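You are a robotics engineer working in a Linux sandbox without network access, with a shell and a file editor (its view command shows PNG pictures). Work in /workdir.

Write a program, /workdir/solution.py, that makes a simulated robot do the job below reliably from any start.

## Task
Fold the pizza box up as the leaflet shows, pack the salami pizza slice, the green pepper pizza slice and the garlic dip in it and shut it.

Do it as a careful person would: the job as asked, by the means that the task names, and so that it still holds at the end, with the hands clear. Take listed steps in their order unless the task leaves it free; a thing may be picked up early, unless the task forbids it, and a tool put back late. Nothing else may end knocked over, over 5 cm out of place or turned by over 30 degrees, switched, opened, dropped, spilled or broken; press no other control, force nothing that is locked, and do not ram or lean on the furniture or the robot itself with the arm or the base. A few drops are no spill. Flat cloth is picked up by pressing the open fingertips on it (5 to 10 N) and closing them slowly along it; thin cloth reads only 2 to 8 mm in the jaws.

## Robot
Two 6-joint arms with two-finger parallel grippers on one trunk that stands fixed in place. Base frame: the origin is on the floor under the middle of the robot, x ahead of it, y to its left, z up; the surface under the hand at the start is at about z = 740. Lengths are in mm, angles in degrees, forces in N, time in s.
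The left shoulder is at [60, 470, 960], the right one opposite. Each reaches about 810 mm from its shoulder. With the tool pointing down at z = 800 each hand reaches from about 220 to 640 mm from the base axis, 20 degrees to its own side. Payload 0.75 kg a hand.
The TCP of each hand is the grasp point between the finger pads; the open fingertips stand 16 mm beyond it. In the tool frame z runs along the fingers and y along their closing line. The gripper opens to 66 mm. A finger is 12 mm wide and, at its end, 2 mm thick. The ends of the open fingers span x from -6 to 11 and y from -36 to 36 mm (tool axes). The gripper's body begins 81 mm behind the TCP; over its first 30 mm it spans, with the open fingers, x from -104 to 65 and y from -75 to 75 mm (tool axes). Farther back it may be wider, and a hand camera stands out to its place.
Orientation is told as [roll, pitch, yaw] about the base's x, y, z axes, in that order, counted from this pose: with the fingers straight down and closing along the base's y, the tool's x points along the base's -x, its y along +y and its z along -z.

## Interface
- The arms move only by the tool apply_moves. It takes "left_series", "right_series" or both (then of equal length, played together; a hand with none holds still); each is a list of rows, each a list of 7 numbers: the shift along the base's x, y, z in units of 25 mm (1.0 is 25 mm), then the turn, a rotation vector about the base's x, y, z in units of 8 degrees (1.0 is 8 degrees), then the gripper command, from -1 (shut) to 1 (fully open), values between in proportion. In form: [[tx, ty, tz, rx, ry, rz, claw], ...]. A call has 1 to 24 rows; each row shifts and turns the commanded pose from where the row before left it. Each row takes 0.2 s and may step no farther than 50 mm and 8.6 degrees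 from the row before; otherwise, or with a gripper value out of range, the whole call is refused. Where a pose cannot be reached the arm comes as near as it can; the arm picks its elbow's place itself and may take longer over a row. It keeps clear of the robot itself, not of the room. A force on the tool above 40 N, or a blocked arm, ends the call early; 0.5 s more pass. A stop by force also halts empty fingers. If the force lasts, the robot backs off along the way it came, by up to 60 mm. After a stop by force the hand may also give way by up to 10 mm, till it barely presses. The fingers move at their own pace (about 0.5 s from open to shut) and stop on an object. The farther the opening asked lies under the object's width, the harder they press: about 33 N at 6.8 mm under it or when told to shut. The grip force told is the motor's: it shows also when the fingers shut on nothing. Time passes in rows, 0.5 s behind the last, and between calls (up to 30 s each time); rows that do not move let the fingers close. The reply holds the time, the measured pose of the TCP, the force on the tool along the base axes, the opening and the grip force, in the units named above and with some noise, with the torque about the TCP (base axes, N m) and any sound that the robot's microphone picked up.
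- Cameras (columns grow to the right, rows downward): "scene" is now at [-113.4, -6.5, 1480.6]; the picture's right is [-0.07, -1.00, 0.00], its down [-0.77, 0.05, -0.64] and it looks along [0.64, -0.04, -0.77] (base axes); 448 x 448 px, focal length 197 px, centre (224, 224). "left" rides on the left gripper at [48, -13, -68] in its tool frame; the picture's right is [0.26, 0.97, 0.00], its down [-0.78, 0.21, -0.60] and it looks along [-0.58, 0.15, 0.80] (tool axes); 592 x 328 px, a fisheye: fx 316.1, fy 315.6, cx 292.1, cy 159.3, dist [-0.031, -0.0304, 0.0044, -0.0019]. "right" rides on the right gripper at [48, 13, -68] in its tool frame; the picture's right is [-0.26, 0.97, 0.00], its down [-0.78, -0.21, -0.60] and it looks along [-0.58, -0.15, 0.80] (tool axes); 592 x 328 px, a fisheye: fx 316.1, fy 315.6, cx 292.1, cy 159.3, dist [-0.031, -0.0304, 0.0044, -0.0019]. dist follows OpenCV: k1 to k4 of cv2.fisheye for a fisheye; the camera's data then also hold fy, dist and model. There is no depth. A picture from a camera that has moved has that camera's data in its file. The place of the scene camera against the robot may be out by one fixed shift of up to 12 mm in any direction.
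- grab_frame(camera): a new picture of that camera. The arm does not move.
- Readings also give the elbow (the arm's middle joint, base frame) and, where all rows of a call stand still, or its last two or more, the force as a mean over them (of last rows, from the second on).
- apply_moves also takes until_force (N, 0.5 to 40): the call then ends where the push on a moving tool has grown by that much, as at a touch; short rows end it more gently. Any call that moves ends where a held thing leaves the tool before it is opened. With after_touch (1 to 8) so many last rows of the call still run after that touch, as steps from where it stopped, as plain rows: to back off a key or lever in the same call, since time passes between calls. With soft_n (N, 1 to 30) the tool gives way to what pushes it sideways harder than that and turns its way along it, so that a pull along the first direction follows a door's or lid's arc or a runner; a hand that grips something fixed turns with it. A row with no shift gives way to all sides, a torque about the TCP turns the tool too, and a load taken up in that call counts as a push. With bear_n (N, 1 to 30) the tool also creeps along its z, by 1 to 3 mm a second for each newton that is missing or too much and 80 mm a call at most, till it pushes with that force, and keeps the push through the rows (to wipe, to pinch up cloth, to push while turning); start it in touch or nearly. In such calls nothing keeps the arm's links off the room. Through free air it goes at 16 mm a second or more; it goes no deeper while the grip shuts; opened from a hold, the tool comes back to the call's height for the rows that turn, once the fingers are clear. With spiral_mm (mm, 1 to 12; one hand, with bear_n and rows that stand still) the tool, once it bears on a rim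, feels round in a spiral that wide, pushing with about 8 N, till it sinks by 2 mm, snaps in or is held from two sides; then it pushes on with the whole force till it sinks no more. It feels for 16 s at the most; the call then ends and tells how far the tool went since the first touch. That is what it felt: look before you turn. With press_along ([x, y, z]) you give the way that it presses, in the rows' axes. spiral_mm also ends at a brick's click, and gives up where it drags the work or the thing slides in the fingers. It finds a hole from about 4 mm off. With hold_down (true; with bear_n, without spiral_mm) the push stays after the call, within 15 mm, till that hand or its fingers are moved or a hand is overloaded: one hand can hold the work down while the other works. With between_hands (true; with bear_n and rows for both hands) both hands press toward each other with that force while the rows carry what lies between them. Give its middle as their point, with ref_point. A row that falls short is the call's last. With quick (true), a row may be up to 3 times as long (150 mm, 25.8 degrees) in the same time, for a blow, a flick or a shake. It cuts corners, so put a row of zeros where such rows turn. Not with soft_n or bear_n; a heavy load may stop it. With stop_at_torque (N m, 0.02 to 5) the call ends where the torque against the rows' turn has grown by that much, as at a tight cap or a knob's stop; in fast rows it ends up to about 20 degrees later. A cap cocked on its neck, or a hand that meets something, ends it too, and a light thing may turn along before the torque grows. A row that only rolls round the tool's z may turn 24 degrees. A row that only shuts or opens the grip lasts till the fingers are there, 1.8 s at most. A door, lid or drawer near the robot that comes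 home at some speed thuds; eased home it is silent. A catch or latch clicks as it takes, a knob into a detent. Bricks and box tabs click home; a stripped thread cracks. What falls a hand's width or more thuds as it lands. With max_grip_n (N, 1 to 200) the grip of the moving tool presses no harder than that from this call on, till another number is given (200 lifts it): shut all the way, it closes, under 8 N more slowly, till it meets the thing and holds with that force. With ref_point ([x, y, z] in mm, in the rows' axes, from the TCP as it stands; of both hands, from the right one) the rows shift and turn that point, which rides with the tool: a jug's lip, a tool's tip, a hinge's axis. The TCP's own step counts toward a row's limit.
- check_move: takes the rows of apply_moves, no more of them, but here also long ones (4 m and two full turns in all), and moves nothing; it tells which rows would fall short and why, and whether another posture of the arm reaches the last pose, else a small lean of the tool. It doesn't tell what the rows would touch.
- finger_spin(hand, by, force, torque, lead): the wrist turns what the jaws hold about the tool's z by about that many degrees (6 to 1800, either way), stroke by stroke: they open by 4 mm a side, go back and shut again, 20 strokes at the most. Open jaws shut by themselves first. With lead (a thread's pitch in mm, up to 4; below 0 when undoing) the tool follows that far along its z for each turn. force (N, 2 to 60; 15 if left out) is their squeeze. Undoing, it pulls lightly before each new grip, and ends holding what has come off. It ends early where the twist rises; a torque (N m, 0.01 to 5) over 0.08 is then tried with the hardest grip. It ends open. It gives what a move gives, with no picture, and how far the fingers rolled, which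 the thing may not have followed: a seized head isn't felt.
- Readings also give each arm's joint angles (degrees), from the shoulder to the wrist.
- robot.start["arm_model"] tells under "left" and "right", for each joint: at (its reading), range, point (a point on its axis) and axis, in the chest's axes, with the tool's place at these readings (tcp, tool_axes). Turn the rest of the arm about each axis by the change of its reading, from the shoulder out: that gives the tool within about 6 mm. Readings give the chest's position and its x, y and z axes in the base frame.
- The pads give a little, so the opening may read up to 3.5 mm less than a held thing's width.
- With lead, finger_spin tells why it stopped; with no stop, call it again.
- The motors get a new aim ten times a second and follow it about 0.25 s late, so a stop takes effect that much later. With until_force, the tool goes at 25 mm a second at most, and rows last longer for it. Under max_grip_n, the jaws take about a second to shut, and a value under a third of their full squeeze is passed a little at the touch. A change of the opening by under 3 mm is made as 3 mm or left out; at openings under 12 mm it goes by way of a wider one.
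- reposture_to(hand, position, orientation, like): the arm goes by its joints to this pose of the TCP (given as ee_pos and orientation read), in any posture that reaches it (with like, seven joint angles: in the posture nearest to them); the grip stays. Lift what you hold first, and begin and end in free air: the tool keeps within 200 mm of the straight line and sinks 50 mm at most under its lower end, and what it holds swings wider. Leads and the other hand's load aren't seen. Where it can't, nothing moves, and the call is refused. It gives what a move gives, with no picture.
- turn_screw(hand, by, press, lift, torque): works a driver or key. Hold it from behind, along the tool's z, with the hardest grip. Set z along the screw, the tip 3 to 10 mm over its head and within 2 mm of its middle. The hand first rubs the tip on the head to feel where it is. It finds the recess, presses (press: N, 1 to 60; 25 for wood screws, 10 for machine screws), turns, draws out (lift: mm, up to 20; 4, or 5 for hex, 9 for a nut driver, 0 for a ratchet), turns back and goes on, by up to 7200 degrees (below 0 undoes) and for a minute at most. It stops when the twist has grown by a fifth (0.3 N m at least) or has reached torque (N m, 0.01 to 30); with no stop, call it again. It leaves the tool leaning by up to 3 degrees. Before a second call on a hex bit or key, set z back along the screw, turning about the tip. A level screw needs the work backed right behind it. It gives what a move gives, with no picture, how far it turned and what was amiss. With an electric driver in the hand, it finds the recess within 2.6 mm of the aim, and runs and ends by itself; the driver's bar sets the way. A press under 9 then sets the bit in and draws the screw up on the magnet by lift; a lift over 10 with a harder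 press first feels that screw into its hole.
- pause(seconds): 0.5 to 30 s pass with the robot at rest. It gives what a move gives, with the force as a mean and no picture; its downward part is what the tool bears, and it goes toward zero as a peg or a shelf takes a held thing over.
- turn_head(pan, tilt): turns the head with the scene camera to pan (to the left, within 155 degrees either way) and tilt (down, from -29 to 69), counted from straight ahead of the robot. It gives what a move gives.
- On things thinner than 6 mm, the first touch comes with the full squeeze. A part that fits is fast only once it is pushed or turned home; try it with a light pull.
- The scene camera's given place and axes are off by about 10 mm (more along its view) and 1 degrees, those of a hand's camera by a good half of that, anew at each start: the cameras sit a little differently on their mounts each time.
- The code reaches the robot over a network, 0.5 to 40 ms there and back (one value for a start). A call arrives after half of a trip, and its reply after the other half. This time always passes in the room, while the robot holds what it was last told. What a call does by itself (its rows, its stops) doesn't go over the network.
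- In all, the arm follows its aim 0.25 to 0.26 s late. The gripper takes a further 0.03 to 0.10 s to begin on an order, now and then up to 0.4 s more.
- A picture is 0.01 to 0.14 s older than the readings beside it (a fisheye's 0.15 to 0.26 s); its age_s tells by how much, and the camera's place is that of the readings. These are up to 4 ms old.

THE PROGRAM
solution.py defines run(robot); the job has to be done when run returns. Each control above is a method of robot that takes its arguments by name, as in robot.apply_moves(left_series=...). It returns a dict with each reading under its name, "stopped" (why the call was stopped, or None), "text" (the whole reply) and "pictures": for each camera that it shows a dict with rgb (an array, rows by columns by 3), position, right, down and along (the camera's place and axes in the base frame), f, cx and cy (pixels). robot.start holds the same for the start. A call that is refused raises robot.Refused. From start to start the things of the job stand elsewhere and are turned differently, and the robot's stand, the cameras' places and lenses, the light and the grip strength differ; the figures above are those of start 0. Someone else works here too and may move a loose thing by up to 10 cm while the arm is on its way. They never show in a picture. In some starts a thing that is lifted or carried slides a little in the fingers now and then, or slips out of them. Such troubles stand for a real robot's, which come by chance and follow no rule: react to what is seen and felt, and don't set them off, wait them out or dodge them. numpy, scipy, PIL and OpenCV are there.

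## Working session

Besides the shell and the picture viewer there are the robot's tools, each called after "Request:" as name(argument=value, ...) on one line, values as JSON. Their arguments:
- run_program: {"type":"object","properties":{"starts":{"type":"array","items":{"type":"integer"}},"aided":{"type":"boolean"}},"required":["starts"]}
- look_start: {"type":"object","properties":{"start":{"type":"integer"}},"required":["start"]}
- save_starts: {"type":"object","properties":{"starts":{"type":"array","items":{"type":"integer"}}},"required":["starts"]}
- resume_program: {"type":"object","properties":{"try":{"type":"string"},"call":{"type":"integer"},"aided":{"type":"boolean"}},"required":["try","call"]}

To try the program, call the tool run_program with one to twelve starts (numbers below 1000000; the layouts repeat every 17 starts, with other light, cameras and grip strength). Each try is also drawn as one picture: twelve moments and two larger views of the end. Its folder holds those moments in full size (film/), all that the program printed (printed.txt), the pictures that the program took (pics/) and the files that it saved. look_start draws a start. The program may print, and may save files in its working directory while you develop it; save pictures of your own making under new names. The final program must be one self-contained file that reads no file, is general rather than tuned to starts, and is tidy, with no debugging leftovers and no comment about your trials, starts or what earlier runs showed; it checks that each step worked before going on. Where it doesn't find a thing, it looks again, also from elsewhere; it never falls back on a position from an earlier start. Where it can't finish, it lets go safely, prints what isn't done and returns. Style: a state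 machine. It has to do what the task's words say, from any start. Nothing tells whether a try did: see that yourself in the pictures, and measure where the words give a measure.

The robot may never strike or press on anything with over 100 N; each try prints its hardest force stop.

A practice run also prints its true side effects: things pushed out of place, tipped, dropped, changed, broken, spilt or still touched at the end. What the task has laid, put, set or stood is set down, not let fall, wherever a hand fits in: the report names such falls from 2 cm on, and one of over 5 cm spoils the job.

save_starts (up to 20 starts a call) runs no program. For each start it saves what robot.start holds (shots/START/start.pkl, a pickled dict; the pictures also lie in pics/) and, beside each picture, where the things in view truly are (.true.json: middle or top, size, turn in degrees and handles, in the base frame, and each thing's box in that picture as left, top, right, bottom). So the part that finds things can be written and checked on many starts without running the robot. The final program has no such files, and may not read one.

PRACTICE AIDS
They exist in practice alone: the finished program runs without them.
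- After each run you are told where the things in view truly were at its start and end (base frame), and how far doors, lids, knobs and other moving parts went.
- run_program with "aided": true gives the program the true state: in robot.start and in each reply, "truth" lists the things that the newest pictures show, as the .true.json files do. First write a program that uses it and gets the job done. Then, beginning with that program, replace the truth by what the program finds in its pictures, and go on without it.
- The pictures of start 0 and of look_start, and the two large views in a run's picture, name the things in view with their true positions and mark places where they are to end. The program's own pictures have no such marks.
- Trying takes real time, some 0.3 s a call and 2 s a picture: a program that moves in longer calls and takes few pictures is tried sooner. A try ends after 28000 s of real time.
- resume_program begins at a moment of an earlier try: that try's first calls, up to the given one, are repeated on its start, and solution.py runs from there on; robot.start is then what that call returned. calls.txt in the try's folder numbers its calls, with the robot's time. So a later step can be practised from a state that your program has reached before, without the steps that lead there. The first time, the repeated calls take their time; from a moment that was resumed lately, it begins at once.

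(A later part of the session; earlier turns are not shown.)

```bash
cd /workdir; cat src/c_est.py src/d_hand.py
```

```text
# ---------------------------------------------------------------- where the hands and the box are

TIP = vec(2.6, 0, 16)
MOUNTS = {hand: (vec(48.5, -12.6 * s, -67.6),
                 np.array([[0.256 * s, 0.967, 0], [-0.776, 0.2055 * s, -0.596], [-0.576, 0.153 * s, 0.803]]))
          for hand, s in SIDE.items()}


def finger_edges(opening):
    """Points on the fingers' silhouette, the edges' directions there, and a point inside each finger."""
    points, directions, inside = [], [], []
    for s in (1, -1):
        w = s * opening / 2
        for start, way, steps in ((vec(-2.3, w, 16), vec(-0.356, 0.1 * s, -1), np.arange(2, 40, 2.0)),
                                  (vec(7.6, w + 1.89 * s, 16), vec(0.202, 0.442 * s, -1), np.arange(2, 20, 1.0)),
                                  (vec(-2.3, w, 16), vec(1, 0, 0), np.arange(1.5, 9, 0.7))):
            points += [start + step * way for step in steps]
            directions += [way] * len(steps)
            inside += [vec(4, w + 2 * s, 5)] * len(steps)
    return np.array(points), np.array(directions), np.array(inside)


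def image_normals(view, points, directions, inside):
    at = view.project(points)
    along = unit(view.project(points + 0.1 * directions) - at)
    normals = np.c_[along[:, 1], -along[:, 0]]
    return at, normals * np.sign(((at - view.project(inside)) * normals).sum(1))[:, None]


def mount_from_fingers(hand, view, opening):
    """Place and axes of a hand's camera in the tool frame, from the dark fingers in its picture."""
    place, axes = MOUNTS[hand]
    u, _, vt = np.linalg.svd(axes)
    points, directions, inside = finger_edges(opening)

    def mounted(x):
        view.place, view.axes = place + x[:3], u @ vt @ rot(x[3:]).T
        return view

    _, normals = image_normals(mounted(np.zeros(6)), points, directions, inside)
    shifts = np.stack(np.meshgrid(*[np.arange(-16.5, 17, 1.5)] * 3), -1).reshape(-1, 3)
    at = view.project(points[None] - shifts[:, None])
    soft = cv2.GaussianBlur(np.minimum(view.light, 130), (0, 0), 2.5)
    contrast = (sample(soft, at + 3 * normals) - sample(soft, at - 3 * normals)) * view.shows(at, 5)
    x = np.r_[shifts[contrast.mean(1).argmax()], 0, 0, 0]
    for reach in (6, 4, 2):
        at, normals = image_normals(mounted(x), points, directions, inside)
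        steps = np.arange(-reach - 1, reach + 1.01, 0.25)
        line = sample(view.light, at[:, None] + normals[:, None] * steps[:, None])
        rise = line[:, 8:] - line[:, :-8]
        found = (rise.max(1) > 15) & view.shows(at, reach + 2)
        edge = at + normals * steps[4:-4][rise.argmax(1)][:, None]
        x = least_squares(lambda y: np.r_[((mounted(y).project(points) - edge) * normals).sum(1) * found,
                                          y[:3] / 10, y[3:]], x, loss='cauchy', f_scale=0.7).x
    return mounted(x).place, view.axes


class Belief:
    """A Kalman filter over the arms' joint errors, the camera mounts, the box's pose and its creases."""

    OFFSETS = {'left': slice(0, 6), 'right': slice(18, 24)}
    SLACK = {'left': slice(6, 12), 'right': slice(24, 30)}
    MOUNT = {'left': slice(12, 18), 'right': slice(30, 36)}
    POSE, ANGLES = slice(36, 40), slice(40, 54)
    SLACK_SPREAD = vec(0.15, 0.15, 0.2, 0.35, 0.45, 0.25)

    def __init__(self):
        self.x = np.zeros(54)
        self.x[39] = TABLE
        self.cov = np.diag(np.r_[np.zeros(36), 1, 1, 1, 1.5, np.full(14, 0.1)] ** 2)
        self.mounts, self.last_joints = {}, {}
        for hand in SIDE:
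            q = inverse(hand, vec(400, 200 * SIDE[hand], 800), DOWNWARD)
            J = np.array([forward(hand, q + d)[0] - forward(hand, q)[0] for d in np.eye(6)]).T
            prior = np.diag(vec(2.5, 1.5, 2, 5, 3, 5) ** -2) + J.T @ J / 7.0 ** 2
            self.cov[self.OFFSETS[hand], self.OFFSETS[hand]] = np.linalg.inv(prior)
            self.cov[self.SLACK[hand], self.SLACK[hand]] = np.diag(self.SLACK_SPREAD ** 2)
            self.cov[self.MOUNT[hand], self.MOUNT[hand]] = np.diag(vec(0.4, 0.4, 2.0, 0.5, 0.5, 0.5) ** 2)

    def joint_error(self, hand, x=None):
        x = self.x if x is None else x
        return x[self.OFFSETS[hand]] + x[self.SLACK[hand]]

    def aim_camera(self, view, hand, q, x):
        p, R = forward(hand, q + self.joint_error(hand, x))
        place, axes = self.mounts[hand]
        shift, swing = x[self.MOUNT[hand]][:3], rot(x[self.MOUNT[hand]][3:])
        place = TIP + swing @ (place - TIP) + vec(shift[0], shift[1], 0) + shift[2] * unit(place - TIP)
        view.place, view.axes = p + R @ place, axes @ swing.T @ R.T

    def frames(self, x=None):
        x = self.x if x is None else x
        return panel_frames(x[self.POSE], x[self.ANGLES])

    def direction(self, local):
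        return rot_z(self.x[38]) @ local

    def place(self, local):
        return self.x[[36, 37, 39]] + self.direction(local)

    def local(self, point):
        return (point - self.x[[36, 37, 39]]) @ rot_z(self.x[38])

    def panel(self, name, **changes):
        """Rotation and origin of a panel, with some creases at other angles than they have."""
        angles = [changes.get(crease, self.angle(crease)) for crease in CREASES]
        turns, origins = panel_frames(self.x[self.POSE], angles)
        k = list(PANELS).index(name)
        return turns[k], origins[k]

    def angle(self, crease):
        return self.x[40 + CREASES.index(crease)]

    def spread(self, crease):
        k = 40 + CREASES.index(crease)
        return math.sqrt(self.cov[k, k])

    def assume(self, index, value, spread):
        self.x[index] = value
        self.cov[index, :] = self.cov[:, index] = 0
        self.cov[index, index] = spread ** 2

    def expect(self, crease, angle, spread):
        self.assume(40 + CREASES.index(crease), angle, spread)

    def loosen(self, mm, degrees):
        self.cov[[36, 37, 38], [36, 37, 38]] += vec(mm, mm, degrees) ** 2

    def forget_slack(self, hand, q):
        """The play in the gears settles anew as the joints turn."""
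        keep = math.exp(-norm(q - self.last_joints.get(hand, q)) / 25 - 0.05)
        part = self.SLACK[hand]
        self.x[part] *= keep
        self.cov[part, :] *= keep
        self.cov[:, part] *= keep
        self.cov[part, part] += np.diag(self.SLACK_SPREAD ** 2) * (1 - keep ** 2)
        self.last_joints[hand] = q

    def silhouette(self, view, x):
        """The outline samples that should show against the table: owners, points on the panels, pixels, normals."""
        turns, origins = frames = self.frames(x)
        R = turns[EDGE_OWNERS]
        points = np.einsum('nij,nj->ni', R, EDGE_POINTS) + origins[EDGE_OWNERS]
        outward = np.einsum('nij,nj->ni', R, EDGE_NORMALS)
        at, normals = image_normals(view, points, np.cross(outward, R[:, :, 2]), points - outward)
        face = np.sign(((view.project(points + R[:, :, 2]) - at) * normals).sum(1)) * HALF_CARD
        at = view.project(points + R[:, :, 2] * face[:, None])
        keep = view.shows(at, -60) & (unit(points - view.place) @ view.axes[2] > 0.3)
        for gap in (1.5, 5):
            rays = view.rays(at + gap * normals)
            keep &= np.isinf(card_depths(frames, view.place, rays).min(0)) & (rays[:, 2] < -0.05)
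        return EDGE_OWNERS[keep], (EDGE_POINTS + UP * face[:, None])[keep], at[keep], normals[keep]

    def linearise(self, view, hand, q, x, basis):
        """The silhouette at x, and how its pixels move along each column of the basis."""
        self.aim_camera(view, hand, q, x)
        owners, local, at, normals = self.silhouette(view, x)
        motion = np.zeros((len(at), 2, basis.shape[1]))
        for k, column in enumerate(basis.T):
            y = x + 0.01 * column
            self.aim_camera(view, hand, q, y)
            turns, origins = self.frames(y)
            motion[:, :, k] = (view.project(np.einsum('nij,nj->ni', turns[owners], local) + origins[owners]) - at) * 100
        self.aim_camera(view, hand, q, x)
        return owners, at, normals, motion

    def observe(self, view, hand, q):
        """Fit the card's outline to a hand's picture; returns the share of it that was found and its size."""
        self.forget_slack(hand, q)
        values, vectors = np.linalg.eigh(self.cov)
        root = vectors * np.sqrt(np.maximum(values, 1e-12))
        card = card_mask(view)
        z = self.search(view, hand, q, root, card)
        for reach in (12, 7, 4, 3):
            owners, at, normals, motion = self.linearise(view, hand, q, self.x + root @ z, root)
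            found, miss, telling = find_edges(view, card, at, normals, reach)
            J = np.einsum('ni,nik->nk', normals, motion)[found]
            step = np.zeros(len(z))
            for _ in range(6):
                weight = 0.35 / (1 + ((miss[found] - J @ step) / (reach / 3)) ** 2) / (reach / 3) ** 2
                information = np.eye(len(z)) + J.T @ (J * weight[:, None])
                step = np.linalg.solve(information, J.T @ (weight * miss[found]) - z)
            z = z + step
        agree = np.zeros(len(at), bool)
        agree[found] = abs(miss[found] - J @ step) < 1.8
        fit = Fit(self.x + root @ z, root @ np.linalg.inv(information) @ root.T, owners, agree, telling, norm(z))
        self.aim_camera(view, hand, q, fit.x)
        return fit

    def search(self, view, hand, q, root, card):
        """Coarse search of the whole prior for the state that puts card inside the outline and table outside."""
        random = np.random.default_rng(0)
        z, spread = np.zeros(len(root)), np.eye(len(root))
        for _ in range(4):
            _, at, normals, motion = self.linearise(view, hand, q, self.x + root @ z, root)
            if len(at) < 10:
                break
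            at, normals, motion, start = at[::2], normals[::2], motion[::2], z
            for _ in range(3):
                steps = random.standard_normal((400, len(z))) @ spread.T + z - start
                moved = at + np.einsum('nik,mk->mni', motion, steps)
                blur = float(np.clip(np.median(((moved - at) * normals).sum(2).std(0)) / 2, 2, 14))
                soft = cv2.GaussianBlur(card, (0, 0), blur)
                score = (sample(soft, moved - blur * normals) - sample(soft, moved + blur * normals)).sum(1)
                best = steps[np.argsort(0.5 * ((steps + start) ** 2).sum(1) - score)[:40]]
                z = start + best.mean(0)
                spread = np.linalg.cholesky(0.8 * np.cov(best.T) + 0.25 * spread @ spread.T)
        return z

    def accept(self, fit):
        self.x, self.cov = fit.x, fit.cov


class Fit:
    """The outcome of laying the box's outline over one picture."""

    def __init__(self, x, cov, owners, agree, telling, surprise):
        self.x, self.cov, self.surprise = x, cov, surprise
        self.owners, self.agree, self.telling = owners, agree, telling | agree
        self.count = int(agree.sum())
        self.share = self.count / max(1, self.telling.sum())


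def card_mask(view):
    """+1 on brown card, -1 on the green table, 0 where the picture is too dark or neither."""
    mask = np.clip((view.warmth + 0.01) / 0.05, -1, 1)
    return (mask * np.clip((view.light - 55) / 25, 0, 1)).astype(np.float32)


def find_edges(view, card, at, normals, reach):
    """Along each normal: whether card gives way to table, how far off, and whether the picture could tell."""
    steps = np.arange(-reach - 2, reach + 2.1, 0.5)
    line = at[:, None] + normals[:, None] * steps[:, None]
    warmth, kind = sample(view.warmth, line), sample(card, line)
    drop = warmth[:, 2:-6] - warmth[:, 6:-2]
    drop[(kind[:, :-8] < 0.2) | (kind[:, 8:] > -0.2)] = 0
    best = drop.argmax(1)
    near = np.clip(best[:, None] + np.arange(-2, 3), 0, drop.shape[1] - 1)
    weight = np.take_along_axis(drop, near, 1).clip(0) ** 2 + 1e-12
    miss = (steps[4:-4][near] * weight).sum(1) / weight.sum(1)
    seen = view.shows(at)
    return (drop.max(1) > 0.03) & seen, miss, seen & (abs(kind[:, [0, -1]]).min(1) > 0.5)


# ---------------------------------------------------------------- moving a hand

PLAY = vec(0.26, 0.65, 0.4, 0.15, 0.2, 0.25)
STIFFNESS = vec(72, 290, 225, 115, 125, 30)
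UNBORNE = vec(13.1, 4.6, 2.6)
NO_FORCE = np.zeros(3)


class Trouble(Exception):
    """A step did not go as it should."""


class Hand:
    """One arm. Moves are asked for where things truly are; joint errors, sag and play are made up for."""

    def __init__(self, robot, belief, name):
        self.robot, self.belief, self.name = robot, belief, name
        self.reply, self.queue = robot.start, []
        self.width = self.opening()
        self.restart()

    def restart(self):
        q = self.joints()
        self.told = q + self.give(q, TIP, NO_FORCE)
        self.rest = self.told.copy()
        self.aim, self.force, self.at = self.pose(), NO_FORCE, TIP

    def reading(self, what):
        return self.reply[self.name + '_' + what]

    def opening(self):
        return self.reading('opening')

    def joints(self):
        rough = np.array(self.reading('joint angles'), float)[[0, 1, 3, 4, 5, 6]]
        q = inverse(self.name, np.array(self.reading('ee_pos'), float), from_rpy(self.reading('orientation')), rough)
        return q if q is not None and abs(q - rough).max() < 1 else rough

    def pose(self):
        return forward(self.name, self.joints() + self.belief.joint_error(self.name))

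    def point(self, at=None):
        p, R = self.pose()
        return p + R @ (self.at if at is None else at)

    def goal(self, at=None):
        return self.aim[0] + self.aim[1] @ (self.at if at is None else at)

    def solve(self, p, R):
        q = inverse(self.name, p, R, self.told)
        if q is None or (q < JOINT_LOW).any() or (q > JOINT_HIGH).any():
            raise Trouble('the %s hand cannot reach %s' % (self.name, p.round()))
        return q

    def ease(self, poses, at=TIP):
        """How many degrees the joints stay from their limits along these poses; negative if they cannot follow."""
        least, last = 40.0, None
        for point, R in poses:
            q = inverse(self.name, point - R @ at, R, (0, 0, 90, 0, 90, 0) if last is None else last)
            if q is None or (last is not None and abs(q - last).max() > 100) or (point - R @ at)[0] < 250:
                return -50.0
            least, last = min(least, *(q - JOINT_LOW), *(JOINT_HIGH - q), q[2] - 16, q[4] - 12), q
        return least

    def give(self, q, at, force):
        """How far the soft joints must be commanded past q to bear the arm and to push with this force."""
        def work(joints):
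            elbow, wrist, p, R = links(self.name, joints)
            return ((p + R @ at) @ force + UNBORNE @ vec(elbow[2], wrist[2], p[2])) / 1000
        torque = (np.array([work(q + 0.1 * d) for d in np.eye(6)]) - work(q)) / math.radians(0.1)
        return np.degrees(torque / STIFFNESS)

    def add_row(self, q, width, force):
        self.aim, self.width, self.force = forward(self.name, q), width, force
        want = q - self.belief.joint_error(self.name) + self.give(q, self.at, force)
        change = want - self.rest
        told = np.where(abs(change) > 0.04, want + PLAY * np.sign(change), self.told)
        told[2] = max(told[2], 13.0)
        (p0, R0), (p1, R1) = forward(self.name, self.told), forward(self.name, told)
        self.told, self.rest = told, np.clip(self.rest, told - PLAY, told + PLAY)
        row = np.r_[(p1 - p0) / 25, rotvec(R1 @ R0.T) / 8]
        parts = int(max(norm(row[:3]) / 1.95, norm(row[3:]) / 1.06)) + 1
        self.queue += [[float(v) for v in row / parts] + [float(np.clip(width / 33 - 1, -1, 1))]] * parts

    def move(self, point=None, R=None, at=None, width=None, force=NO_FORCE, rows=1, step=30.0, turn=6.0):
        """Queue a straight move of the tool point `at`."""
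        self.at = self.at if at is None else at
        start, R0, width0, force0 = self.goal(), self.aim[1], self.width, self.force
        way = np.zeros(3) if point is None else point - start
        swing = np.zeros(3) if R is None else rotvec(R @ R0.T)
        width = width0 if width is None else width
        rows = max(rows, math.ceil(norm(way) / step), math.ceil(norm(swing) / turn))
        for t in np.arange(1, rows + 1) / rows:
            Rt = rot(swing * t) @ R0
            self.add_row(self.solve(start + way * t - Rt @ self.at, Rt), width0 + (width - width0) * t,
                         force0 + (force - force0) * t)
        return self

    def swing(self, point, R, at=TIP, width=None):
        """Queue a move that is straight in the joints."""
        self.at = at
        q0, q1 = self.solve(*self.aim), self.solve(point - R @ at, R)
        (p0, R0), (p1, R1) = self.aim, forward(self.name, q1)
        rows = math.ceil(max(norm(p1 - p0) / 38, norm(rotvec(R1 @ R0.T)) / 7, abs(q1 - q0).max() / 8, 1))
        for t in np.arange(1, rows + 1) / rows:
            self.add_row(q0 + (q1 - q0) * t, self.width if width is None else width, NO_FORCE)
        return self

    def travel(self, point, R, at=TIP, width=None, height=75.0):
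        """Queue a way to this pose that first rises to a height over the table and comes down from above."""
        level = TABLE + height
        if self.goal(TIP)[2] < level - 2:
            self.move(np.r_[self.goal(TIP)[:2], level], at=TIP)
        self.swing(np.r_[point[:2], max(point[2], level)], R, at, width)
        return self.move(point) if point[2] < level else self

    def run(self, free=False, **options):
        """Play the queued rows. `free` says that they end clear of everything, so the drift can be measured."""
        rows, self.queue = self.queue, []
        for k in range(0, len(rows), 24):
            self.reply = self.robot.apply_moves(**{self.name + '_series': rows[k:k + 24]}, **options)
            if self.reply['stopped']:
                self.restart()
                raise Trouble(self.reply['stopped'])
            if 'out of reach' in self.reply['text']:
                self.restart()
                raise Trouble('the %s hand fell short' % self.name)
        if free:
            q = self.joints()
            drift = q + self.give(q, TIP, NO_FORCE) - self.rest
            self.told, self.rest = self.told + drift, self.rest + drift
        return self

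    def attempt(self, **options):
        """Like run, for moves whose outcome is looked at afterwards; a stop only ends them early."""
        try:
            self.run(**options)
        except Trouble as stop:
            print('stopped:', str(stop)[:60])
            return False
        return True

    def settle(self, within=2.0):
        """Finish a move in free air close to its goal."""
        self.run(free=True)
        for _ in range(3):
            if norm(self.point() - self.goal()) < within:
                break
            self.move().run(free=True)
        return self

    def picture(self):
        self.queue += [[0.0] * 6 + [float(np.clip(self.width / 33 - 1, -1, 1))]]
        self.run()
        view = View(self.robot.grab_frame(camera=self.name)['pictures'][self.name])
        if self.name not in self.belief.mounts:
            self.belief.mounts[self.name] = mount_from_fingers(self.name, view, self.opening())
        self.belief.aim_camera(view, self.name, self.joints(), self.belief.x)
        return view
```

```bash
cd /workdir; cat src/e_flap.py src/f_tray.py dev/aid.py; cat dev/mk.sh; cat dev/e31.py
```

```text
# ---------------------------------------------------------------- folding a flap whose parent lies on the table

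CARD_GRIP = 24
EDGE_GRIP = 16
MOST_TILT = 42
PIN_FORCE = 24


def fingertip(width, side):
    return vec(2.6, side * width / 2, 16)


class Flap:
    """The moves of one hand on one flap. Places are given outward from the crease and up from the table."""

    SHAPES = {'side+': ((86.5, 0), 49), 'side-': ((-86.5, 0), 49), 'top': ((0, -140.5), 55),
              'wing+': ((82, 240), 40), 'wing-': ((-82, 240), 40), 'flap': ((0, 313.6), 40)}

    def __init__(self, belief, hand, name, station=0.0):
        self.belief, self.hand, self.name = belief, hand, name
        self.lever = 23
        self.out = vec(*PANELS[name][2], 0)
        self.axis = np.cross(self.out, UP)
        middle, self.length = self.SHAPES[name]
        self.middle = vec(*middle, 0) + station * abs(self.axis)
        toward = (shoulder(hand.name) - self.place(0, 0)) * vec(1, 1, 0)
        camera = self.axis * (1 if belief.direction(self.axis) @ toward > 0 else -1)
        self.upright = np.column_stack([camera, np.cross(camera, UP), -UP])
        self.outer = float(np.sign(self.upright[:, 1] @ self.out))

    def angle(self):
        return self.belief.angle(self.name)

    def place(self, out, up):
        return self.belief.place(self.middle + self.out * out + UP * up)

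    def along(self, angle, distance, off=0.0):
        """A point of the flap at this angle; `off` is counted toward its outer face."""
        return self.place(distance * cos(angle) + off * sin(angle), HALF_CARD + distance * sin(angle) - off * cos(angle))

    def tilted(self, inward):
        return self.belief.direction(rot(self.axis * inward) @ self.upright)

    def push(self, down, inward=0.0):
        return -down * UP - inward * self.belief.direction(self.out)

    def edge(self, angle):
        return vec(self.length * cos(angle) + HALF_CARD * sin(angle),
                   HALF_CARD + self.length * sin(angle) - HALF_CARD * cos(angle))

    def hover(self):
        return self.place(15, 80), self.tilted(0)

    def pinch_flat(self):
        """The outer fingertip feels for the edge on the table, the inner one comes down to pin the card."""
        hand, length = self.hand, self.length
        width = min(66, length + 17)
        outer = fingertip(width, self.outer)
        hand.move(self.place(length + 5, 7), self.tilted(-5), at=outer, width=width).settle()
        hand.move(self.place(length + 4, 0), force=self.push(2), rows=2)
        hand.move(self.place(length - 1, 0), force=self.push(2), rows=2)
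        hand.move(R=self.tilted(-4.3), force=self.push(PIN_FORCE - 2), rows=2).run()
        for tilt, less in ((-3.3, 3), (-2.7, 6.2), (-2.1, 9.4)):
            hand.move(self.place(length - 1, max(0, 3 + (width - 3) * sin(tilt))), self.tilted(tilt),
                      at=fingertip(max(width - less, width - 6), self.outer), width=width - less, force=self.push(PIN_FORCE, 6))
        hand.run(max_grip_n=EDGE_GRIP)
        return hand.opening() + 1.5 - length

    def crack(self):
        """The outer finger bears on the flat flap's edge and rolls it up round the inner fingertip."""
        hand, length = self.hand, self.length
        width = min(66, length + 17)
        outer, inside = fingertip(width, self.outer), width - length
        hand.move(self.place(length + 6, 7), self.tilted(-6), at=outer, width=width).settle()
        hand.move(self.place(length + 5, 0), force=self.push(2), rows=2)
        hand.move(self.place(length, 0), force=self.push(3, 13), rows=4)
        hand.move(R=self.tilted(-4), force=self.push(8, 13))
        hand.move(R=self.tilted(-2.6), force=self.push(18, 13), rows=2).run()
        self.note('pinch')
        for angle in (4, 8, 13, 19, 26, 33, 40, 46, 52):
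            span = self.edge(angle) + vec(inside, -3)
            tilt = math.degrees(math.atan2(span[1], span[0]))
            if tilt < MOST_TILT + 2:
                hand.move(self.place(-inside, 3), self.tilted(tilt), at=fingertip(norm(span), -self.outer), width=norm(span) - 3,
                          force=self.push(18, 11))
                if angle in (8, 19):
                    hand.attempt(max_grip_n=EDGE_GRIP)
                    self.note('t%.0f' % tilt)
        hand.attempt(max_grip_n=EDGE_GRIP)
        self.note('top')
        self.let_go(MOST_TILT)

    def let_go(self, tilt):
        hand, width = self.hand, self.hand.opening()
        pin = hand.point(fingertip(width, -self.outer))
        for k in (1, 2, 3, 4):
            wide = width + (66 - width) * k / 4
            hand.move(pin + max(0, k - 2) * 3 * UP, self.tilted(tilt * (1 - k / 4)), at=fingertip(wide, -self.outer),
                      width=wide, force=self.push(max(0, 15 - 5 * k)), turn=8)
        hand.move(hand.goal() + 55 * UP).attempt()

    def pinch_raised(self):
        """The inner fingertip pins the card, then the outer finger closes on the flap's raised edge."""
        hand, (out, up) = self.hand, self.edge(self.angle())
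        inside, clear = min(62 - out + 0.1 * up, self.length + 3), min(59 - max(out, 0), self.length + 3)
        pin, width = fingertip(66, -self.outer), inside + out - 0.1 * up
        hand.move(self.place(-clear, up + 10), self.tilted(-1), at=pin, width=66).settle()
        hand.move(self.place(-clear, 9)).move(self.place(-inside, 8)).settle()
        hand.move(self.place(-inside, 2), force=self.push(3), rows=2).move(force=self.push(3))
        hand.move(self.place(-inside, 3), force=self.push(PIN_FORCE - 2), rows=2)
        hand.move(self.place(-inside, 3), at=fingertip(width, -self.outer), width=width - (5 if up < 35 else 2),
                  force=self.push(PIN_FORCE, 4), rows=3)
        hand.run(max_grip_n=EDGE_GRIP)
        return inside

    def path(self, inside, start, end):
        """Angles of the flap, with the tilt and the opening that bring it there while the inner tip stays put."""
        first, steps = max(0.0, self.edge(start)[1] - 3), []
        for angle in np.arange(start + 1, end + 1):
            height = min(first, max(self.length - self.lever, first - 0.45 * (angle - start)))
            span = self.edge(angle) + vec(inside, -3)
            tilt = math.degrees(math.atan2(span[1], span[0]) - math.asin(min(1, height / norm(span))))
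            tilt = float(np.clip(tilt, 0, MOST_TILT))
            width = span @ vec(cos(tilt), sin(tilt)) - 0.1 * height
            if angle > 90 + tilt or (steps and steps[-1][0] > 90 + steps[-1][1]):
                span = self.edge(angle) - height * vec(cos(angle), sin(angle)) + vec(inside, -3)
                tilt, width = math.degrees(math.atan2(span[1], span[0])), norm(span)
                if tilt > MOST_TILT or (self.edge(angle) + vec(inside, -3)) @ vec(cos(tilt), sin(tilt)) < 1:
                    break
            steps.append((angle, tilt, width))
            if tilt >= MOST_TILT and angle - tilt < 40:
                break
        return steps

    def sweep(self, end, hold=0.0):
        """Pin the card with the inner fingertip and bend the flap with the outer finger, toward this angle."""
        hand, start = self.hand, self.angle()
        inside = self.pinch_flat() if start < 4 else self.pinch_raised()
        self.note('pinch')
        pin = self.place(-inside, 3) if start >= 4 else hand.goal(fingertip(hand.opening(), -self.outer))
        pin[2] = self.place(0, 3)[2]
        steps, last = self.path(inside, start, end), (start, 0, hand.opening())
        grip = EDGE_GRIP if start < 50 else CARD_GRIP
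        for step in steps:
            angle, tilt, width = step
            if step is steps[-1] or abs(tilt - last[1]) > 5 or last[2] - width > 3.5 or angle - last[0] > 9:
                wedged = float(np.clip((55 - angle + tilt) / 13, 0, 1))
                hand.move(pin, self.tilted(tilt), at=fingertip(width - 1, -self.outer),
                          width=max(0, width - 4 - 12 * wedged) if width > 16 else 0,
                          force=self.push(PIN_FORCE, 3 + 3 * wedged))
                last = step
                if tilt >= MOST_TILT and len(hand.queue) >= 3 and step is not steps[-1]:
                    if not hand.attempt(max_grip_n=grip) or hand.opening() > width + 3:
                        break
                    grip = CARD_GRIP
        if hand.queue:
            hand.attempt(max_grip_n=grip)
        self.note('top%.0f/%.0f/%.0f' % last)
        if hold and last[0] > 120 and hand.opening() < last[2] + 5:
            if not hand.force.any():
                hand.move(force=self.push(12), rows=2).attempt()
            for _ in range(math.ceil(hold / 30)):
                hand.reply = hand.robot.pause(seconds=hold / math.ceil(hold / 30))
            self.note('held')
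        self.let_go(last[1])
        return last[0]

    def press_over(self, end, hold):
        """While the other hand holds the card, the outer fingertip bends the standing flap over to this angle."""
        hand, start, lever = self.hand, self.angle(), self.length - 9
        tip = fingertip(66, self.outer)

        def lean_on(angle, force):
            hand.move(self.along(angle, lever, HALF_CARD), force=self.push(2 - force * cos(angle), force * sin(angle)))

        clear = self.edge(start)[0] + 9
        hand.move(self.place(clear, self.length + 15), self.tilted(-4), at=tip, width=66).settle()
        hand.move(self.place(clear, lever * sin(start))).settle()
        for angle in np.linspace(start, end, int((end - start) / 7) + 2):
            force = min(6.0, (angle - start) / 9) + (min(8.0, (angle - 130) / 2) if angle > 130 else 0)
            lean_on(angle, force)
        hand.attempt()
        self.note('over')
        for _ in range(4):
            point = self.belief.local(hand.point()) - self.middle
            short = end + 2 - math.degrees(math.atan2(point[2] - HALF_CARD, point @ self.out)) % 360
            if short < 2 or force > 24:
                break
            force += min(5.0, short / 4 + 1)
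            lean_on(end, force)
            hand.move(force=hand.force).attempt()
            self.note('more')
        hand.reply = hand.robot.pause(seconds=hold)
        self.note('held')
        for angle in np.linspace(end, 85, 5)[1:]:
            hand.move(self.along(angle, lever, HALF_CARD))
        hand.move(self.place(15, lever)).move(self.place(15, self.length + 25)).attempt()




# ---------------------------------------------------------------- ears and the front wall

def axes_from(fingers, closing):
    """Tool axes with the fingers pointing one way and closing along another."""
    closing = unit(closing - (closing @ fingers) * fingers)
    return np.column_stack([np.cross(closing, fingers), closing, fingers])


def either_way(hand, poses):
    """The poses, or the same with the hand turned round, whichever suits the arm better."""
    return max(poses, [(p, R @ rot_z(180)) for p, R in poses], key=hand.ease)


def pin(belief, hand, spot, force):
    """Press the card to the table with a shut hand that leans toward its own shoulder."""
    point = belief.place(vec(*spot, 3))
    back = unit((shoulder(hand.name) - point) * vec(1, 1, 0))
    for lean in (20, 27, 34, 41):
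        R = axes_from(-UP * cos(lean) - back * sin(lean), np.cross(back, UP))
        if hand.ease([(point, R), (point + 75 * UP, R)]) > 10:
            break
    hand.travel(point + 8 * UP, R, width=0).settle(3)
    hand.move(point - UP, force=-3 * UP, rows=2).move(point, force=-force * UP, rows=2).run()


def ear_poses(belief, name, angles):
    side, end = (1 if '+' in name else -1), (1 if 'back' in name else -1)
    poses = []
    for angle in angles:
        R, origin = belief.panel(name, **{name: angle})
        poses.append((origin + R @ vec(side * 118, end * 123, 0), axes_from(-side * R[:, 0], R[:, 2])))
    return poses


def fold_ear(belief, hand, name, angle):
    start = belief.angle(name)
    there, back = np.linspace(start, angle, int(abs(angle - start) / 8) + 2), np.linspace(angle, 0.58 * angle, 8)[1:]
    poses = either_way(hand, ear_poses(belief, name, np.r_[there, back]))
    point, R = poses[0]
    hand.travel(point - 32 * R[:, 2], R, width=30).settle().move(point).settle()
    hand.move(width=0, rows=4).attempt(max_grip_n=CARD_GRIP)
    hand.note('ear')
    for point, R in poses[1:len(there)]:
        hand.move(point, R, turn=8.2)
    hand.attempt()
    hand.note('turned')
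    for point, R in poses[len(there):]:
        hand.move(point, R, turn=8.2)
    hand.move(width=22, rows=2).move(point - 32 * R[:, 2]).attempt()


def raise_front(belief, hand):
    """Carry the inner wall up and inward, so that the front wall under it comes upright."""
    start = vec(*[belief.angle(name) for name in ('front', 'top', 'inner')])

    def pose(angles):
        R, origin = belief.panel('inner', **dict(zip(('front', 'top', 'inner'), angles)))
        return origin + R @ vec(0, -170, 0), axes_from(R[:, 1], R[:, 2])

    keys = [start, vec(25, 5, 90), vec(55, 3, 75), vec(75, 2, 58), vec(88, 1, 47), vec(55, 1, 60)]
    path = [a + (b - a) * t for a, b in zip(keys, keys[1:]) for t in (0.25, 0.5, 0.75, 1)]
    poses = either_way(hand, [pose(angles) for angles in [start] + path])
    point, R = poses[0]
    hand.travel(point - 50 * R[:, 2], R, width=36).settle().move(point).settle()
    hand.move(width=0, rows=4).attempt(max_grip_n=CARD_GRIP)
    hand.note('wall')
    inward = belief.direction(vec(0, 1, 0))
    for k, (angles, (point, R)) in enumerate(zip(path, poses[1:])):
        hand.move(point, R, force=inward * min(angles[0] / 6, 8) * (k < 16) - 2 * UP)
        if k % 4 == 3:
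            hand.attempt()
            hand.note('up')
    hand.move(width=36, rows=2).move(point - 50 * R[:, 2]).attempt()


def roll_inner_wall(belief, hand):
    """The outer finger stands the front wall up; the inner one rolls the inner wall over the ears and down."""
    inward = belief.direction(vec(0, 1, 0))
    upright = either_way(hand, [(belief.place(vec(0, -100, 50)), axes_from(-UP, inward))])[0][1]
    inner = np.sign(upright[:, 1] @ inward)

    def touch(front, top, fold, lever=36):
        turn, origin = belief.panel('inner', front=front, top=top, inner=fold)
        return origin + turn @ vec(0, -147.5 - lever, -HALF_CARD)

    def lean(tilt):
        return rot(belief.direction(vec(tilt, 0, 0))) @ upright

    start = [belief.angle(name) for name in ('front', 'top', 'inner')]
    hand.travel(touch(*start, 32) - 22 * inward, lean(48), at=fingertip(60, inner), width=60, height=110).settle()
    hand.move(touch(*start, 32) - 6 * inward).settle()
    for angles, tilt, width, push, down in (((54, 1, 75, 33), 48, 56, 2, 2), ((64, 1, 85, 34), 48, 52, 3, 3), ((76, 1, 82), 47, 51, 4, 3),
                                            ((83, 1, 80), 45, 51, 5, 3)):
        hand.move(touch(*angles), lean(tilt), at=fingertip(width, inner), width=width, force=push * inward - down * UP)
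    hand.attempt(max_grip_n=200)
    hand.note('up')
    for front, top, fold, height, push, down in ((84, 2, 94, 32, 3, 5), (84, 3, 108, 30, 2, 7), (84, 4, 122, 28, 2, 9), (85, 5, 135, 25, 4, 11),
                                                 (87, 12, 138, 23, 7, 14), (88, 30, 128, 20, 9, 14), (90, 55, 112, 17, 10, 10), (90, 90, 90, 15, 10, 8)):
        turn, origin = belief.panel('front', front=front)
        foot = origin + turn @ vec(0, -90 - height, -HALF_CARD)
        span = touch(front, top, fold) - foot
        tilt = max(0, math.degrees(math.atan2(span[2], span @ inward)))
        hand.move(foot, lean(tilt), at=fingertip(norm(span), -inner), width=max(0, norm(span) - (2 if top < 10 else 9)),
                  force=push * inward - down * UP, rows=2)
        hand.attempt()
        hand.note('roll%d %.0f,%.0f' % (front + top + fold, *belief.local(foot)[1:]))
    hand.move(width=0, rows=3, force=5 * inward - 6 * UP).attempt()
    hand.note('squeezed')
    hand.move(at=TIP, width=30, rows=2).move(hand.goal() + 60 * UP).attempt()
import pickle
np.set_printoptions(precision=1,suppress=True,linewidth=220)
NAMES={'right side':'side+','left side':'side-','right front ear':'front ear+','left front ear':'front ear-','right back ear':'back ear+','left back ear':'back ear-','front wall':'front','wall top':'top','inner wall':'inner','back wall':'back','lid':'lid','right lid wing':'wing+','left lid wing':'wing-','lid flap':'flap'}
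def ab(k): return ''.join(w[0] for w in k.split()[:-1])+(k.split()[-1][0] if ' ' in k else k[:2])+(k[-1] if k[-1] in '+-' else '')
class Logged:
    def __init__(s, robot):
        s._r = robot; s.start = robot.start; s.Refused = robot.Refused; s.log = [('start', {}, robot.start)]; s.T={}; s.now={}; s._up(robot.start)
    def _up(s,r):
        t=r.get('truth'); t=(t['things'] if isinstance(t,dict) else t) or []
        s.now={NAMES.get(x['name'].replace('pizza box ',''),x['name']):x for x in t}; s.T.update(s.now)
    def __getattr__(s, name):
        f = getattr(s._r, name)
        def g(**kw):
            r = f(**kw)
            if r.get('sound') or 'click' in r['text'] or 'thud' in r['text']: print('SOUND',r.get('sound') or r['text'][-150:])
            s.log.append((name, kw, r)); s._up(r); return r
        return g
    def note(s, *a): s.log.append(('note', a, {}))
    def ang(s,n): return s.T[n]['now']
    def state(s):
        b=s.now.get('pizza box')
        return ('%.0f,%.0f,%.0f y%.0f t%.0f '%(*b['centre'],b['yaw'],b.get('tilt',0)) if b else '')+' '.join('%s=%.0f'%(ab(k),s.now[k]['now']) for k in CREASES if k in s.now and abs(s.now[k]['now'])>1.5)
    def save(s):
        with open('log.pkl', 'wb') as f: pickle.dump(s.log, f)
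class Lab:
    def __init__(s, robot):
        s.r=robot; s.B=Belief(); s.L=Hand(robot,s.B,'left'); s.R=Hand(robot,s.B,'right')
        if 'pizza box' in robot.T: s.sync(12,3)
    def sync(s,mm=6,deg=1.5,pose=True):
        b=s.r.T['pizza box']
        if pose: s.B.assume(36,b['centre'][0],mm); s.B.assume(37,b['centre'][1],mm); s.B.assume(38,b['yaw'],deg)
        for k in CREASES:
            if k in s.r.T: s.B.expect(k,s.r.T[k]['now'],0.3 if k in s.r.now else 3)
    def W(s,u,v,z): x=s.B.x; return vec(x[36],x[37],x[39])+rot_z(x[38])@vec(u,v,z)
    def D(s,u,v,z): return rot_z(s.B.x[38])@vec(u,v,z)
    def local(s,p): return (p-s.W(0,0,0))@rot_z(s.B.x[38])
    def O(s,yaw,tilt=(0,0,0)): return rot_z(s.B.x[38])@rot(tilt)@rot_z(yaw)@DOWNWARD
    def look(s,H,loose=0,quiet=True):
        v=H.picture(); s.sync(pose=False); s.B.loosen(loose,loose/4); s.r.note('belief',H.name,H.joints(),s.B.x.copy(),s.B.cov.copy(),dict(s.B.mounts)); f=s.B.observe(v,H.name,H.joints())
        if f.share>0.5 and f.count>15: s.B.accept(f)
        else: quiet=False
        H.aim=H.pose()
        if not quiet: print('look',H.name,f.count,'%.2f %.1f'%(f.share,f.surprise),s.B.x[36:40])
        return v
    def rep(s,H,tag):
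        Rb=rot_z(s.B.x[38]); print(tag,s.local(H.point()).round(),'e',((H.point()-H.goal())@Rb).round(),'F',(np.array(H.reading('wrist_force'))@Rb).round(),'o%.0f/%.0f'%(H.opening(),H.reading('finger_force')),s.r.state())
    def ckpt(s,name):
        n=s.r.base+len([x for x in s.r.log if x[0] not in('note','start')])
        d={k:v for k,v in s.__dict__.items() if k not in ('r','L','R','B')}; d['_B']=s.B.__dict__
        hs={h.name:{k:v for k,v in h.__dict__.items() if k not in('robot','belief','reply')} for h in (s.L,s.R)}
        pickle.dump((d,hs,s.r.T,n),open('ck_%s.pkl'%name,'wb')); print('CK',name,n)
    def load(s,path):
        d,hs,T,n=pickle.load(open('/workdir/runs/'+path,'rb')); s.B.__dict__.update(d.pop('_B')); s.__dict__.update(d); s.r.base=n; T.update(s.r.T); s.r.T=T
        for h in (s.L,s.R): h.__dict__.update(hs[h.name]); h.belief=s.B
def run(robot):
    L = Logged(robot); L.base=0
    try: main(Lab(L))
    except Trouble as e: print('TROUBLE',e,L.state())
    except Exception:
        import traceback; print(''.join(traceback.format_exc().splitlines(True)[-7:]))
    finally: L.save()
VERBOSE=True
def _note(f,tag):
    A=f.hand; B=f.belief; w=A.opening(); r=A.robot
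    loc=lambda s:B.local(A.point(fingertip(w,s)))-f.middle
    i,o=loc(-f.outer),loc(f.outer); th=r.ang(f.name)+(r.ang('inner')*1000 if f.name=='top' and r.ang('inner')>1 else 0); F=np.array(A.reading('wrist_force'))
    if VERBOSE: print('%s i%.0f,%.0f o%.0f,%.0f F%.0f,%.0f w%.0f/%.0f a%s'%(tag,i@f.out,i[2],o@f.out,o[2],F[2],F@B.direction(f.out),w,A.reading('finger_force'),'%.0f'%r.ang(f.name)+('/%.0f'%r.ang('inner') if f.name=='top' else '')),end=' | ')
Flap.note=_note
def see(X,H,quiet=True):
    v=H.picture(); b=X.r.T['pizza box']; B=X.B
    d=vec(*b['centre'][:2],b['yaw'])-B.x[36:39]; d[2]=wrap(d[2]); old=getattr(X,'off',None)
    if old is None: X.sync(8,2)
    else: B.x[36:39]+=d+old; B.loosen(1.5,0.7)
    X.sync(pose=False); X.r.note('belief',H.name,H.joints(),B.x.copy(),B.cov.copy(),dict(B.mounts)); f=B.observe(v,H.name,H.joints())
    if f.share>0.5 and f.count>15: B.accept(f)
    else: quiet=False
    X.off=B.x[36:39]-vec(*b['centre'][:2],b['yaw']); X.off[2]=wrap(X.off[2]); H.aim=H.pose()
    if not quiet: print('look',H.name,f.count,'%.2f %.1f'%(f.share,f.surprise),X.off,B.x[39].round(1))
def over(X,f):
    H=f.hand
    H.travel(*f.hover(),width=66).run(True); see(X,H)
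def drag(X,H,at,to):
    B=X.B; R=rot_z(20)@DOWNWARD; p=B.place(vec(*at,0)); d=vec(to[0]-B.x[36],to[1]-B.x[37],0)
    H.travel(p+10*UP,R,width=0).settle(); H.move(p+3*UP,force=-10*UP,rows=3).move(p+3*UP+d,force=-10*UP+4*unit(d),step=15).move(p+d+3*UP,force=-10*UP).move(p+d+70*UP).run(True)
def survey(X,H,spots):
    for u,v,yaw in spots:
        H.travel(X.B.place(vec(u,v,130)),X.O(yaw),width=66).run(True); see(X,H,False)
def fold(X,f,goal=85,home=None,most=8,end=170,hold=0):
    for k in range(most):
        over(X,f); a=f.angle()
        if k: print('RES',X.r.state())
        if a>goal: break
        if home is not None and abs(X.B.x[36]-home[0])>30: drag(X,f.hand,(0,0),home); over(X,f)
        if a<4: f.crack()
        else: f.sweep(end,hold)
def _hnote(H,tag):
    B=H.belief; F=np.array(H.reading('wrist_force'))@rot_z(B.x[38])
    if VERBOSE: print(tag,'p%.0f,%.0f,%.0f'%tuple(B.local(H.point())),'F%.0f,%.0f,%.0f'%tuple(F),'w%.0f/%.0f'%(H.opening(),H.reading('finger_force')),H.robot.state())
Hand.note=_hnote
#!/bin/bash
cd /workdir; cat src/a_geom.py src/b_box.py src/c_est.py src/d_hand.py src/e_flap.py src/f_tray.py dev/aid.py "$@" > solution.py; python3 -m py_compile solution.py
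def main(X):
    X.load('035_start15/ck_h.pkl'); A=hand=X.R; B=belief=X.B
    inward = belief.direction(vec(0, 1, 0))
    upright = either_way(hand, [(belief.place(vec(0, -100, 50)), axes_from(-UP, inward))])[0][1]
    inner = np.sign(upright[:, 1] @ inward)
    def touch(front, top, fold, lever=34):
        turn, origin = belief.panel('inner', front=front, top=top, inner=fold)
        return origin + turn @ vec(0, -147.5 - lever, -HALF_CARD)
    def lean(tilt):
        return rot(belief.direction(vec(tilt, 0, 0))) @ upright
    start = [belief.angle(name) for name in ('front', 'top', 'inner')]
    hand.travel(touch(*start, 30) +15*UP, lean(45), at=fingertip(60, inner), width=60, height=110).settle()
    hand.move(touch(*start, 30) +2*UP).settle()
    hand.move(touch(65,26,72), lean(45), at=fingertip(54, inner), width=54, force=2*inward-1*UP,rows=2)
    for front, top, fold, height, push, down in ((80, 25, 70, 32, 5, 3), (84, 28, 80, 30, 4, 4), (85, 36, 88, 28, 3, 6), (86, 45, 96, 27, 3, 8),
                                                 (87, 55, 105, 26, 5, 8), (88, 62, 112, 26, 7, 6)):
        turn, origin = belief.panel('front', front=front)
        foot = origin + turn @ vec(0, -90 - height, -HALF_CARD)
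        span = touch(front, top, fold) - foot
        tilt = max(0, math.degrees(math.atan2(span[2], span @ inward)))
        hand.move(foot, lean(tilt), at=fingertip(norm(span), -inner), width=max(0, norm(span) - 3),
                  force=push * inward - down * UP, rows=2)
    hand.attempt(max_grip_n=200); hand.note('rolled')
    hand.move(belief.place(vec(0,-88,27)),at=TIP,width=0, rows=4, force=6 * inward - 8 * UP).attempt(max_grip_n=200)
    hand.move(force=hand.force,rows=2).attempt()
    hand.note('squeezed'); X.ckpt('sq')
    corner=belief.place(vec(0,-93,51)); p,R=hand.pose(); at=(corner-p)@R; at[0]=2.6; at[1]=-inner*4.5; c0=hand.point(at)
    for g in (6,12,18,24,30):
        w=9*cos(g)+24*sin(g); at[1]=-inner*w/2
        hand.move(c0,lean(-g),at=at.copy(),width=0,force=2*inward-20*UP,rows=2).attempt()
        hand.note('pry%d'%g)
    hand.move(at=TIP, width=45, rows=3).move(R=lean(0)).move(hand.goal() + 60 * UP).attempt()
    A.travel(B.place(vec(0,-90,130)),X.O(20),width=66).run(True); see(X,A); print(X.r.state()); X.ckpt('i')
```

View /workdir/start0/pics/000_scene.png

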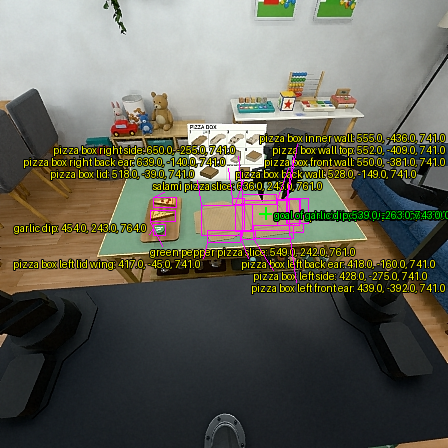

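```bash
cd /workdir; ls runs | tail -40 | tr '\n' ' '; ls runs/035_start15 runs/035_start15/pics; cat shots/15/pics/*scene.true.json | head -c 5000; cat dev/e26.py dev/e27.py 2>/dev/null | head -80
```

```text
002_start2 003_start2 004_start3 005_start3 006_start14 006_start3 006_start9 007_start3 008_start3 009_start14 010_start14 011_start14 012_start14 013_start14 014_start14 015_start15 016_start15 017_start15 018_start15 019_start15 020_start15 021_start15 022_start15 023_start15 024_start15 025_start15 026_start15 027_start15 028_start15 029_start15 030_start15 031_start15 032_start15 033_start15 034_start15 035_start15 036_start15 037_start15 038_start15 runs/035_start15:
calls.txt
ck_h.pkl
film
film.png
log.pkl
pics
printed.txt
solution.py

runs/035_start15/pics:
318_right.json
318_right.png
334_right.json
334_right.png
{"time_s": 0.0, "things": [{"name": "pizza box", "centre": [409.0, -217.0, 741.0], "size": [173.0, 183.0, 3.0], "yaw": -8.0, "tilt": 0, "foot_top_z": [740.0, 743.0], "box": [238, 240, 282, 274]}, {"name": "salami pizza slice", "centre": [542.0, 241.0, 761.0], "size": [115.0, 56.0, 18.0], "yaw": -90.0, "tilt": 0, "foot_top_z": [752.0, 770.0], "box": [146, 231, 171, 242]}, {"name": "pizza box inside", "top": [409.0, -216.0, 743.0], "size": [146.0, 146.0], "yaw": -8.0}, {"name": "green pepper pizza slice", "centre": [455.0, 239.0, 761.0], "size": [115.0, 56.0, 18.0], "yaw": 90.0, "tilt": 0, "foot_top_z": [752.0, 770.0], "box": [142, 246, 169, 258]}, {"name": "garlic dip", "centre": [360.0, 240.0, 764.0], "size": [51.0, 51.0, 24.0], "yaw": -90.0, "tilt": 0, "foot_top_z": [752.0, 776.0], "box": [145, 263, 158, 276]}, {"name": "pizza serving board", "centre": [450.0, 240.0, 746.0], "size": [170.0, 280.0, 12.0], "yaw": -90.0, "tilt": 0, "foot_top_z": [740.0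, 752.0], "box": [130, 230, 178, 285]}, {"name": "pizza box left back ear", "centre": [316.0, -86.0, 741.0], "handles": [[329.0, -67.0, 741.0]], "moves": "turns", "axis": [0.99, -0.15, 0.0], "pivot": [311.0, -113.0, 741.0], "now": 0.0, "shut_open": [90.0, 0.0], "box": [225, 271, 239, 282]}, {"name": "pizza box lid flap", "centre": [458.0, 113.0, 741.0], "handles": [[460.0, 126.0, 741.0]], "moves": "turns", "axis": [0.99, -0.15, 0.0], "pivot": [455.0, 93.0, 741.0], "now": 0.0, "shut_open": [90.0, 0.0], "box": [177, 239, 192, 266]}, {"name": "pizza box left lid wing", "centre": [343.0, 26.0, 741.0], "handles": [[331.0, 39.0, 741.0]], "moves": "turns", "axis": [0.15, 0.99, 0.0], "pivot": [361.0, 20.0, 741.0], "now": 0.0, "shut_open": [90.0, 0.0], "box": [187, 267, 225, 278]}, {"name": "pizza box left side", "centre": [299.0, -201.0, 741.0], "moves": "turns", "axis": [0.15, 0.99, 0.0], "pivot": [323.0, -204.0, 741.0], "now": 0.0, "shut_open": [90.0, 0.0], "box": [238, 271, 283, 285]}, {"name": "pizza box back wall", "centre": [426.0, -102.0, 741.0], "moves": "turns", "axis": [0.99, -0.15, 0.0], "pivot": [422.0, -127.0, 741.0], "now": -0.0, "shut_open": [90.0, 0.0], "box": [226, 239, 239, 271]}, {"name": "pizza box lid", "centre": [442.0, 8.0, 741.0], "moves": "turns", "axis": [0.99, -0.15, 0.0], "pivot": [430.0, -78.0, 741.0], "now": 0.0, "shut_open": [90.0, 0.0], "box": [186, 238, 228, 270]}, {"name": "pizza box right lid wing", "centre": [543.0, -4.0, 741.0], "handles": [[558.0, 5.0, 741.0]], "moves": "turns", "axis": [-0.15, -0.99, 0.0], "pivot": [523.0, -4.0, 741.0], "now": 0.0, "shut_open": [90.0, 0.0], "box": [194, 232, 227, 240]}, {"name": "pizza box left front ear", "centre": [282.0, -317.0, 741.0], "handles": [[288.0, -341.0, 741.0]], "moves": "turns", "axis": [-0.99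, 0.15, 0.0], "pivot": [285.0, -288.0, 741.0], "now": -0.0, "shut_open": [90.0, 0.0], "box": [282, 274, 298, 285]}, {"name": "pizza box right back ear", "centre": [536.0, -119.0, 741.0], "handles": [[535.0, -98.0, 741.0]], "moves": "turns", "axis": [0.99, -0.15, 0.0], "pivot": [532.0, -146.0, 741.0], "now": 0.0, "shut_open": [90.0, 0.0], "box": [228, 232, 239, 239]}, {"name": "pizza box front wall", "centre": [392.0, -332.0, 741.0], "moves": "turns", "axis": [-0.99, 0.15, 0.0], "pivot": [395.0, -308.0, 741.0], "now": -0.0, "shut_open": [90.0, 0.0], "box": [277, 241, 295, 275]}]}def main(X):
    X.load('027_start15/ck_c.pkl'); A=X.R; B=X.B
    print(X.r.state(),B.x[36:40])
    pin(B,X.L,(0,225),22); X.L.note('pin')
    for name in ('side+','side-'):
        f=Flap(B,A,name,20)
        for end in (150,158,165):
            over(X,f); print('RES',X.r.state())
            if f.angle()>86: break
            f.press_over(end,20)
    over(X,f); print('RES',X.r.state()); X.ckpt('d')
def main(X):
    X.load('032_start15/ck_d.pkl'); A=X.R; B=X.B
    X.L.move(X.L.goal()+70*UP).run(True)
    drag(X,A,(0,0),(372,-320))
    A.travel(B.place(vec(60,-90,110)),X.O(50),width=66).run(True); see(X,A)
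    X.L.travel(B.place(vec(0,330,130)),rot_z(-50)@rot([0,-15,0])@DOWNWARD,width=66).run(True); see(X,X.L)
    pin(B,X.L,(0,310),22); H=Hand.note; Hand.note=lambda *a:0
    for n in ('front ear+','front ear-','back ear-','back ear+'):
        A.travel(B.place(vec(60 if '+' in n else -60,-90 if 'front' in n else 60,110)),X.O(50),width=66).run(True); see(X,A)
        fold_ear(B,A,n,158)
    Hand.note=H; see(X,A); print(X.r.state())
    X.ckpt('e')
    fold(X,Flap(X.B,A,'inner',0),55,most=6,end=135); X.ckpt('f')
    raise_front(B,A)
    A.travel(B.place(vec(0,-140,130)),X.O(20),width=66).run(True); see(X,A); print(X.r.state()); X.ckpt('g')
    roll_inner_wall(B,A)
    A.travel(B.place(vec(0,-90,130)),X.O(20),width=66).run(True); see(X,A); print(X.r.state()); X.ckpt('h')
```

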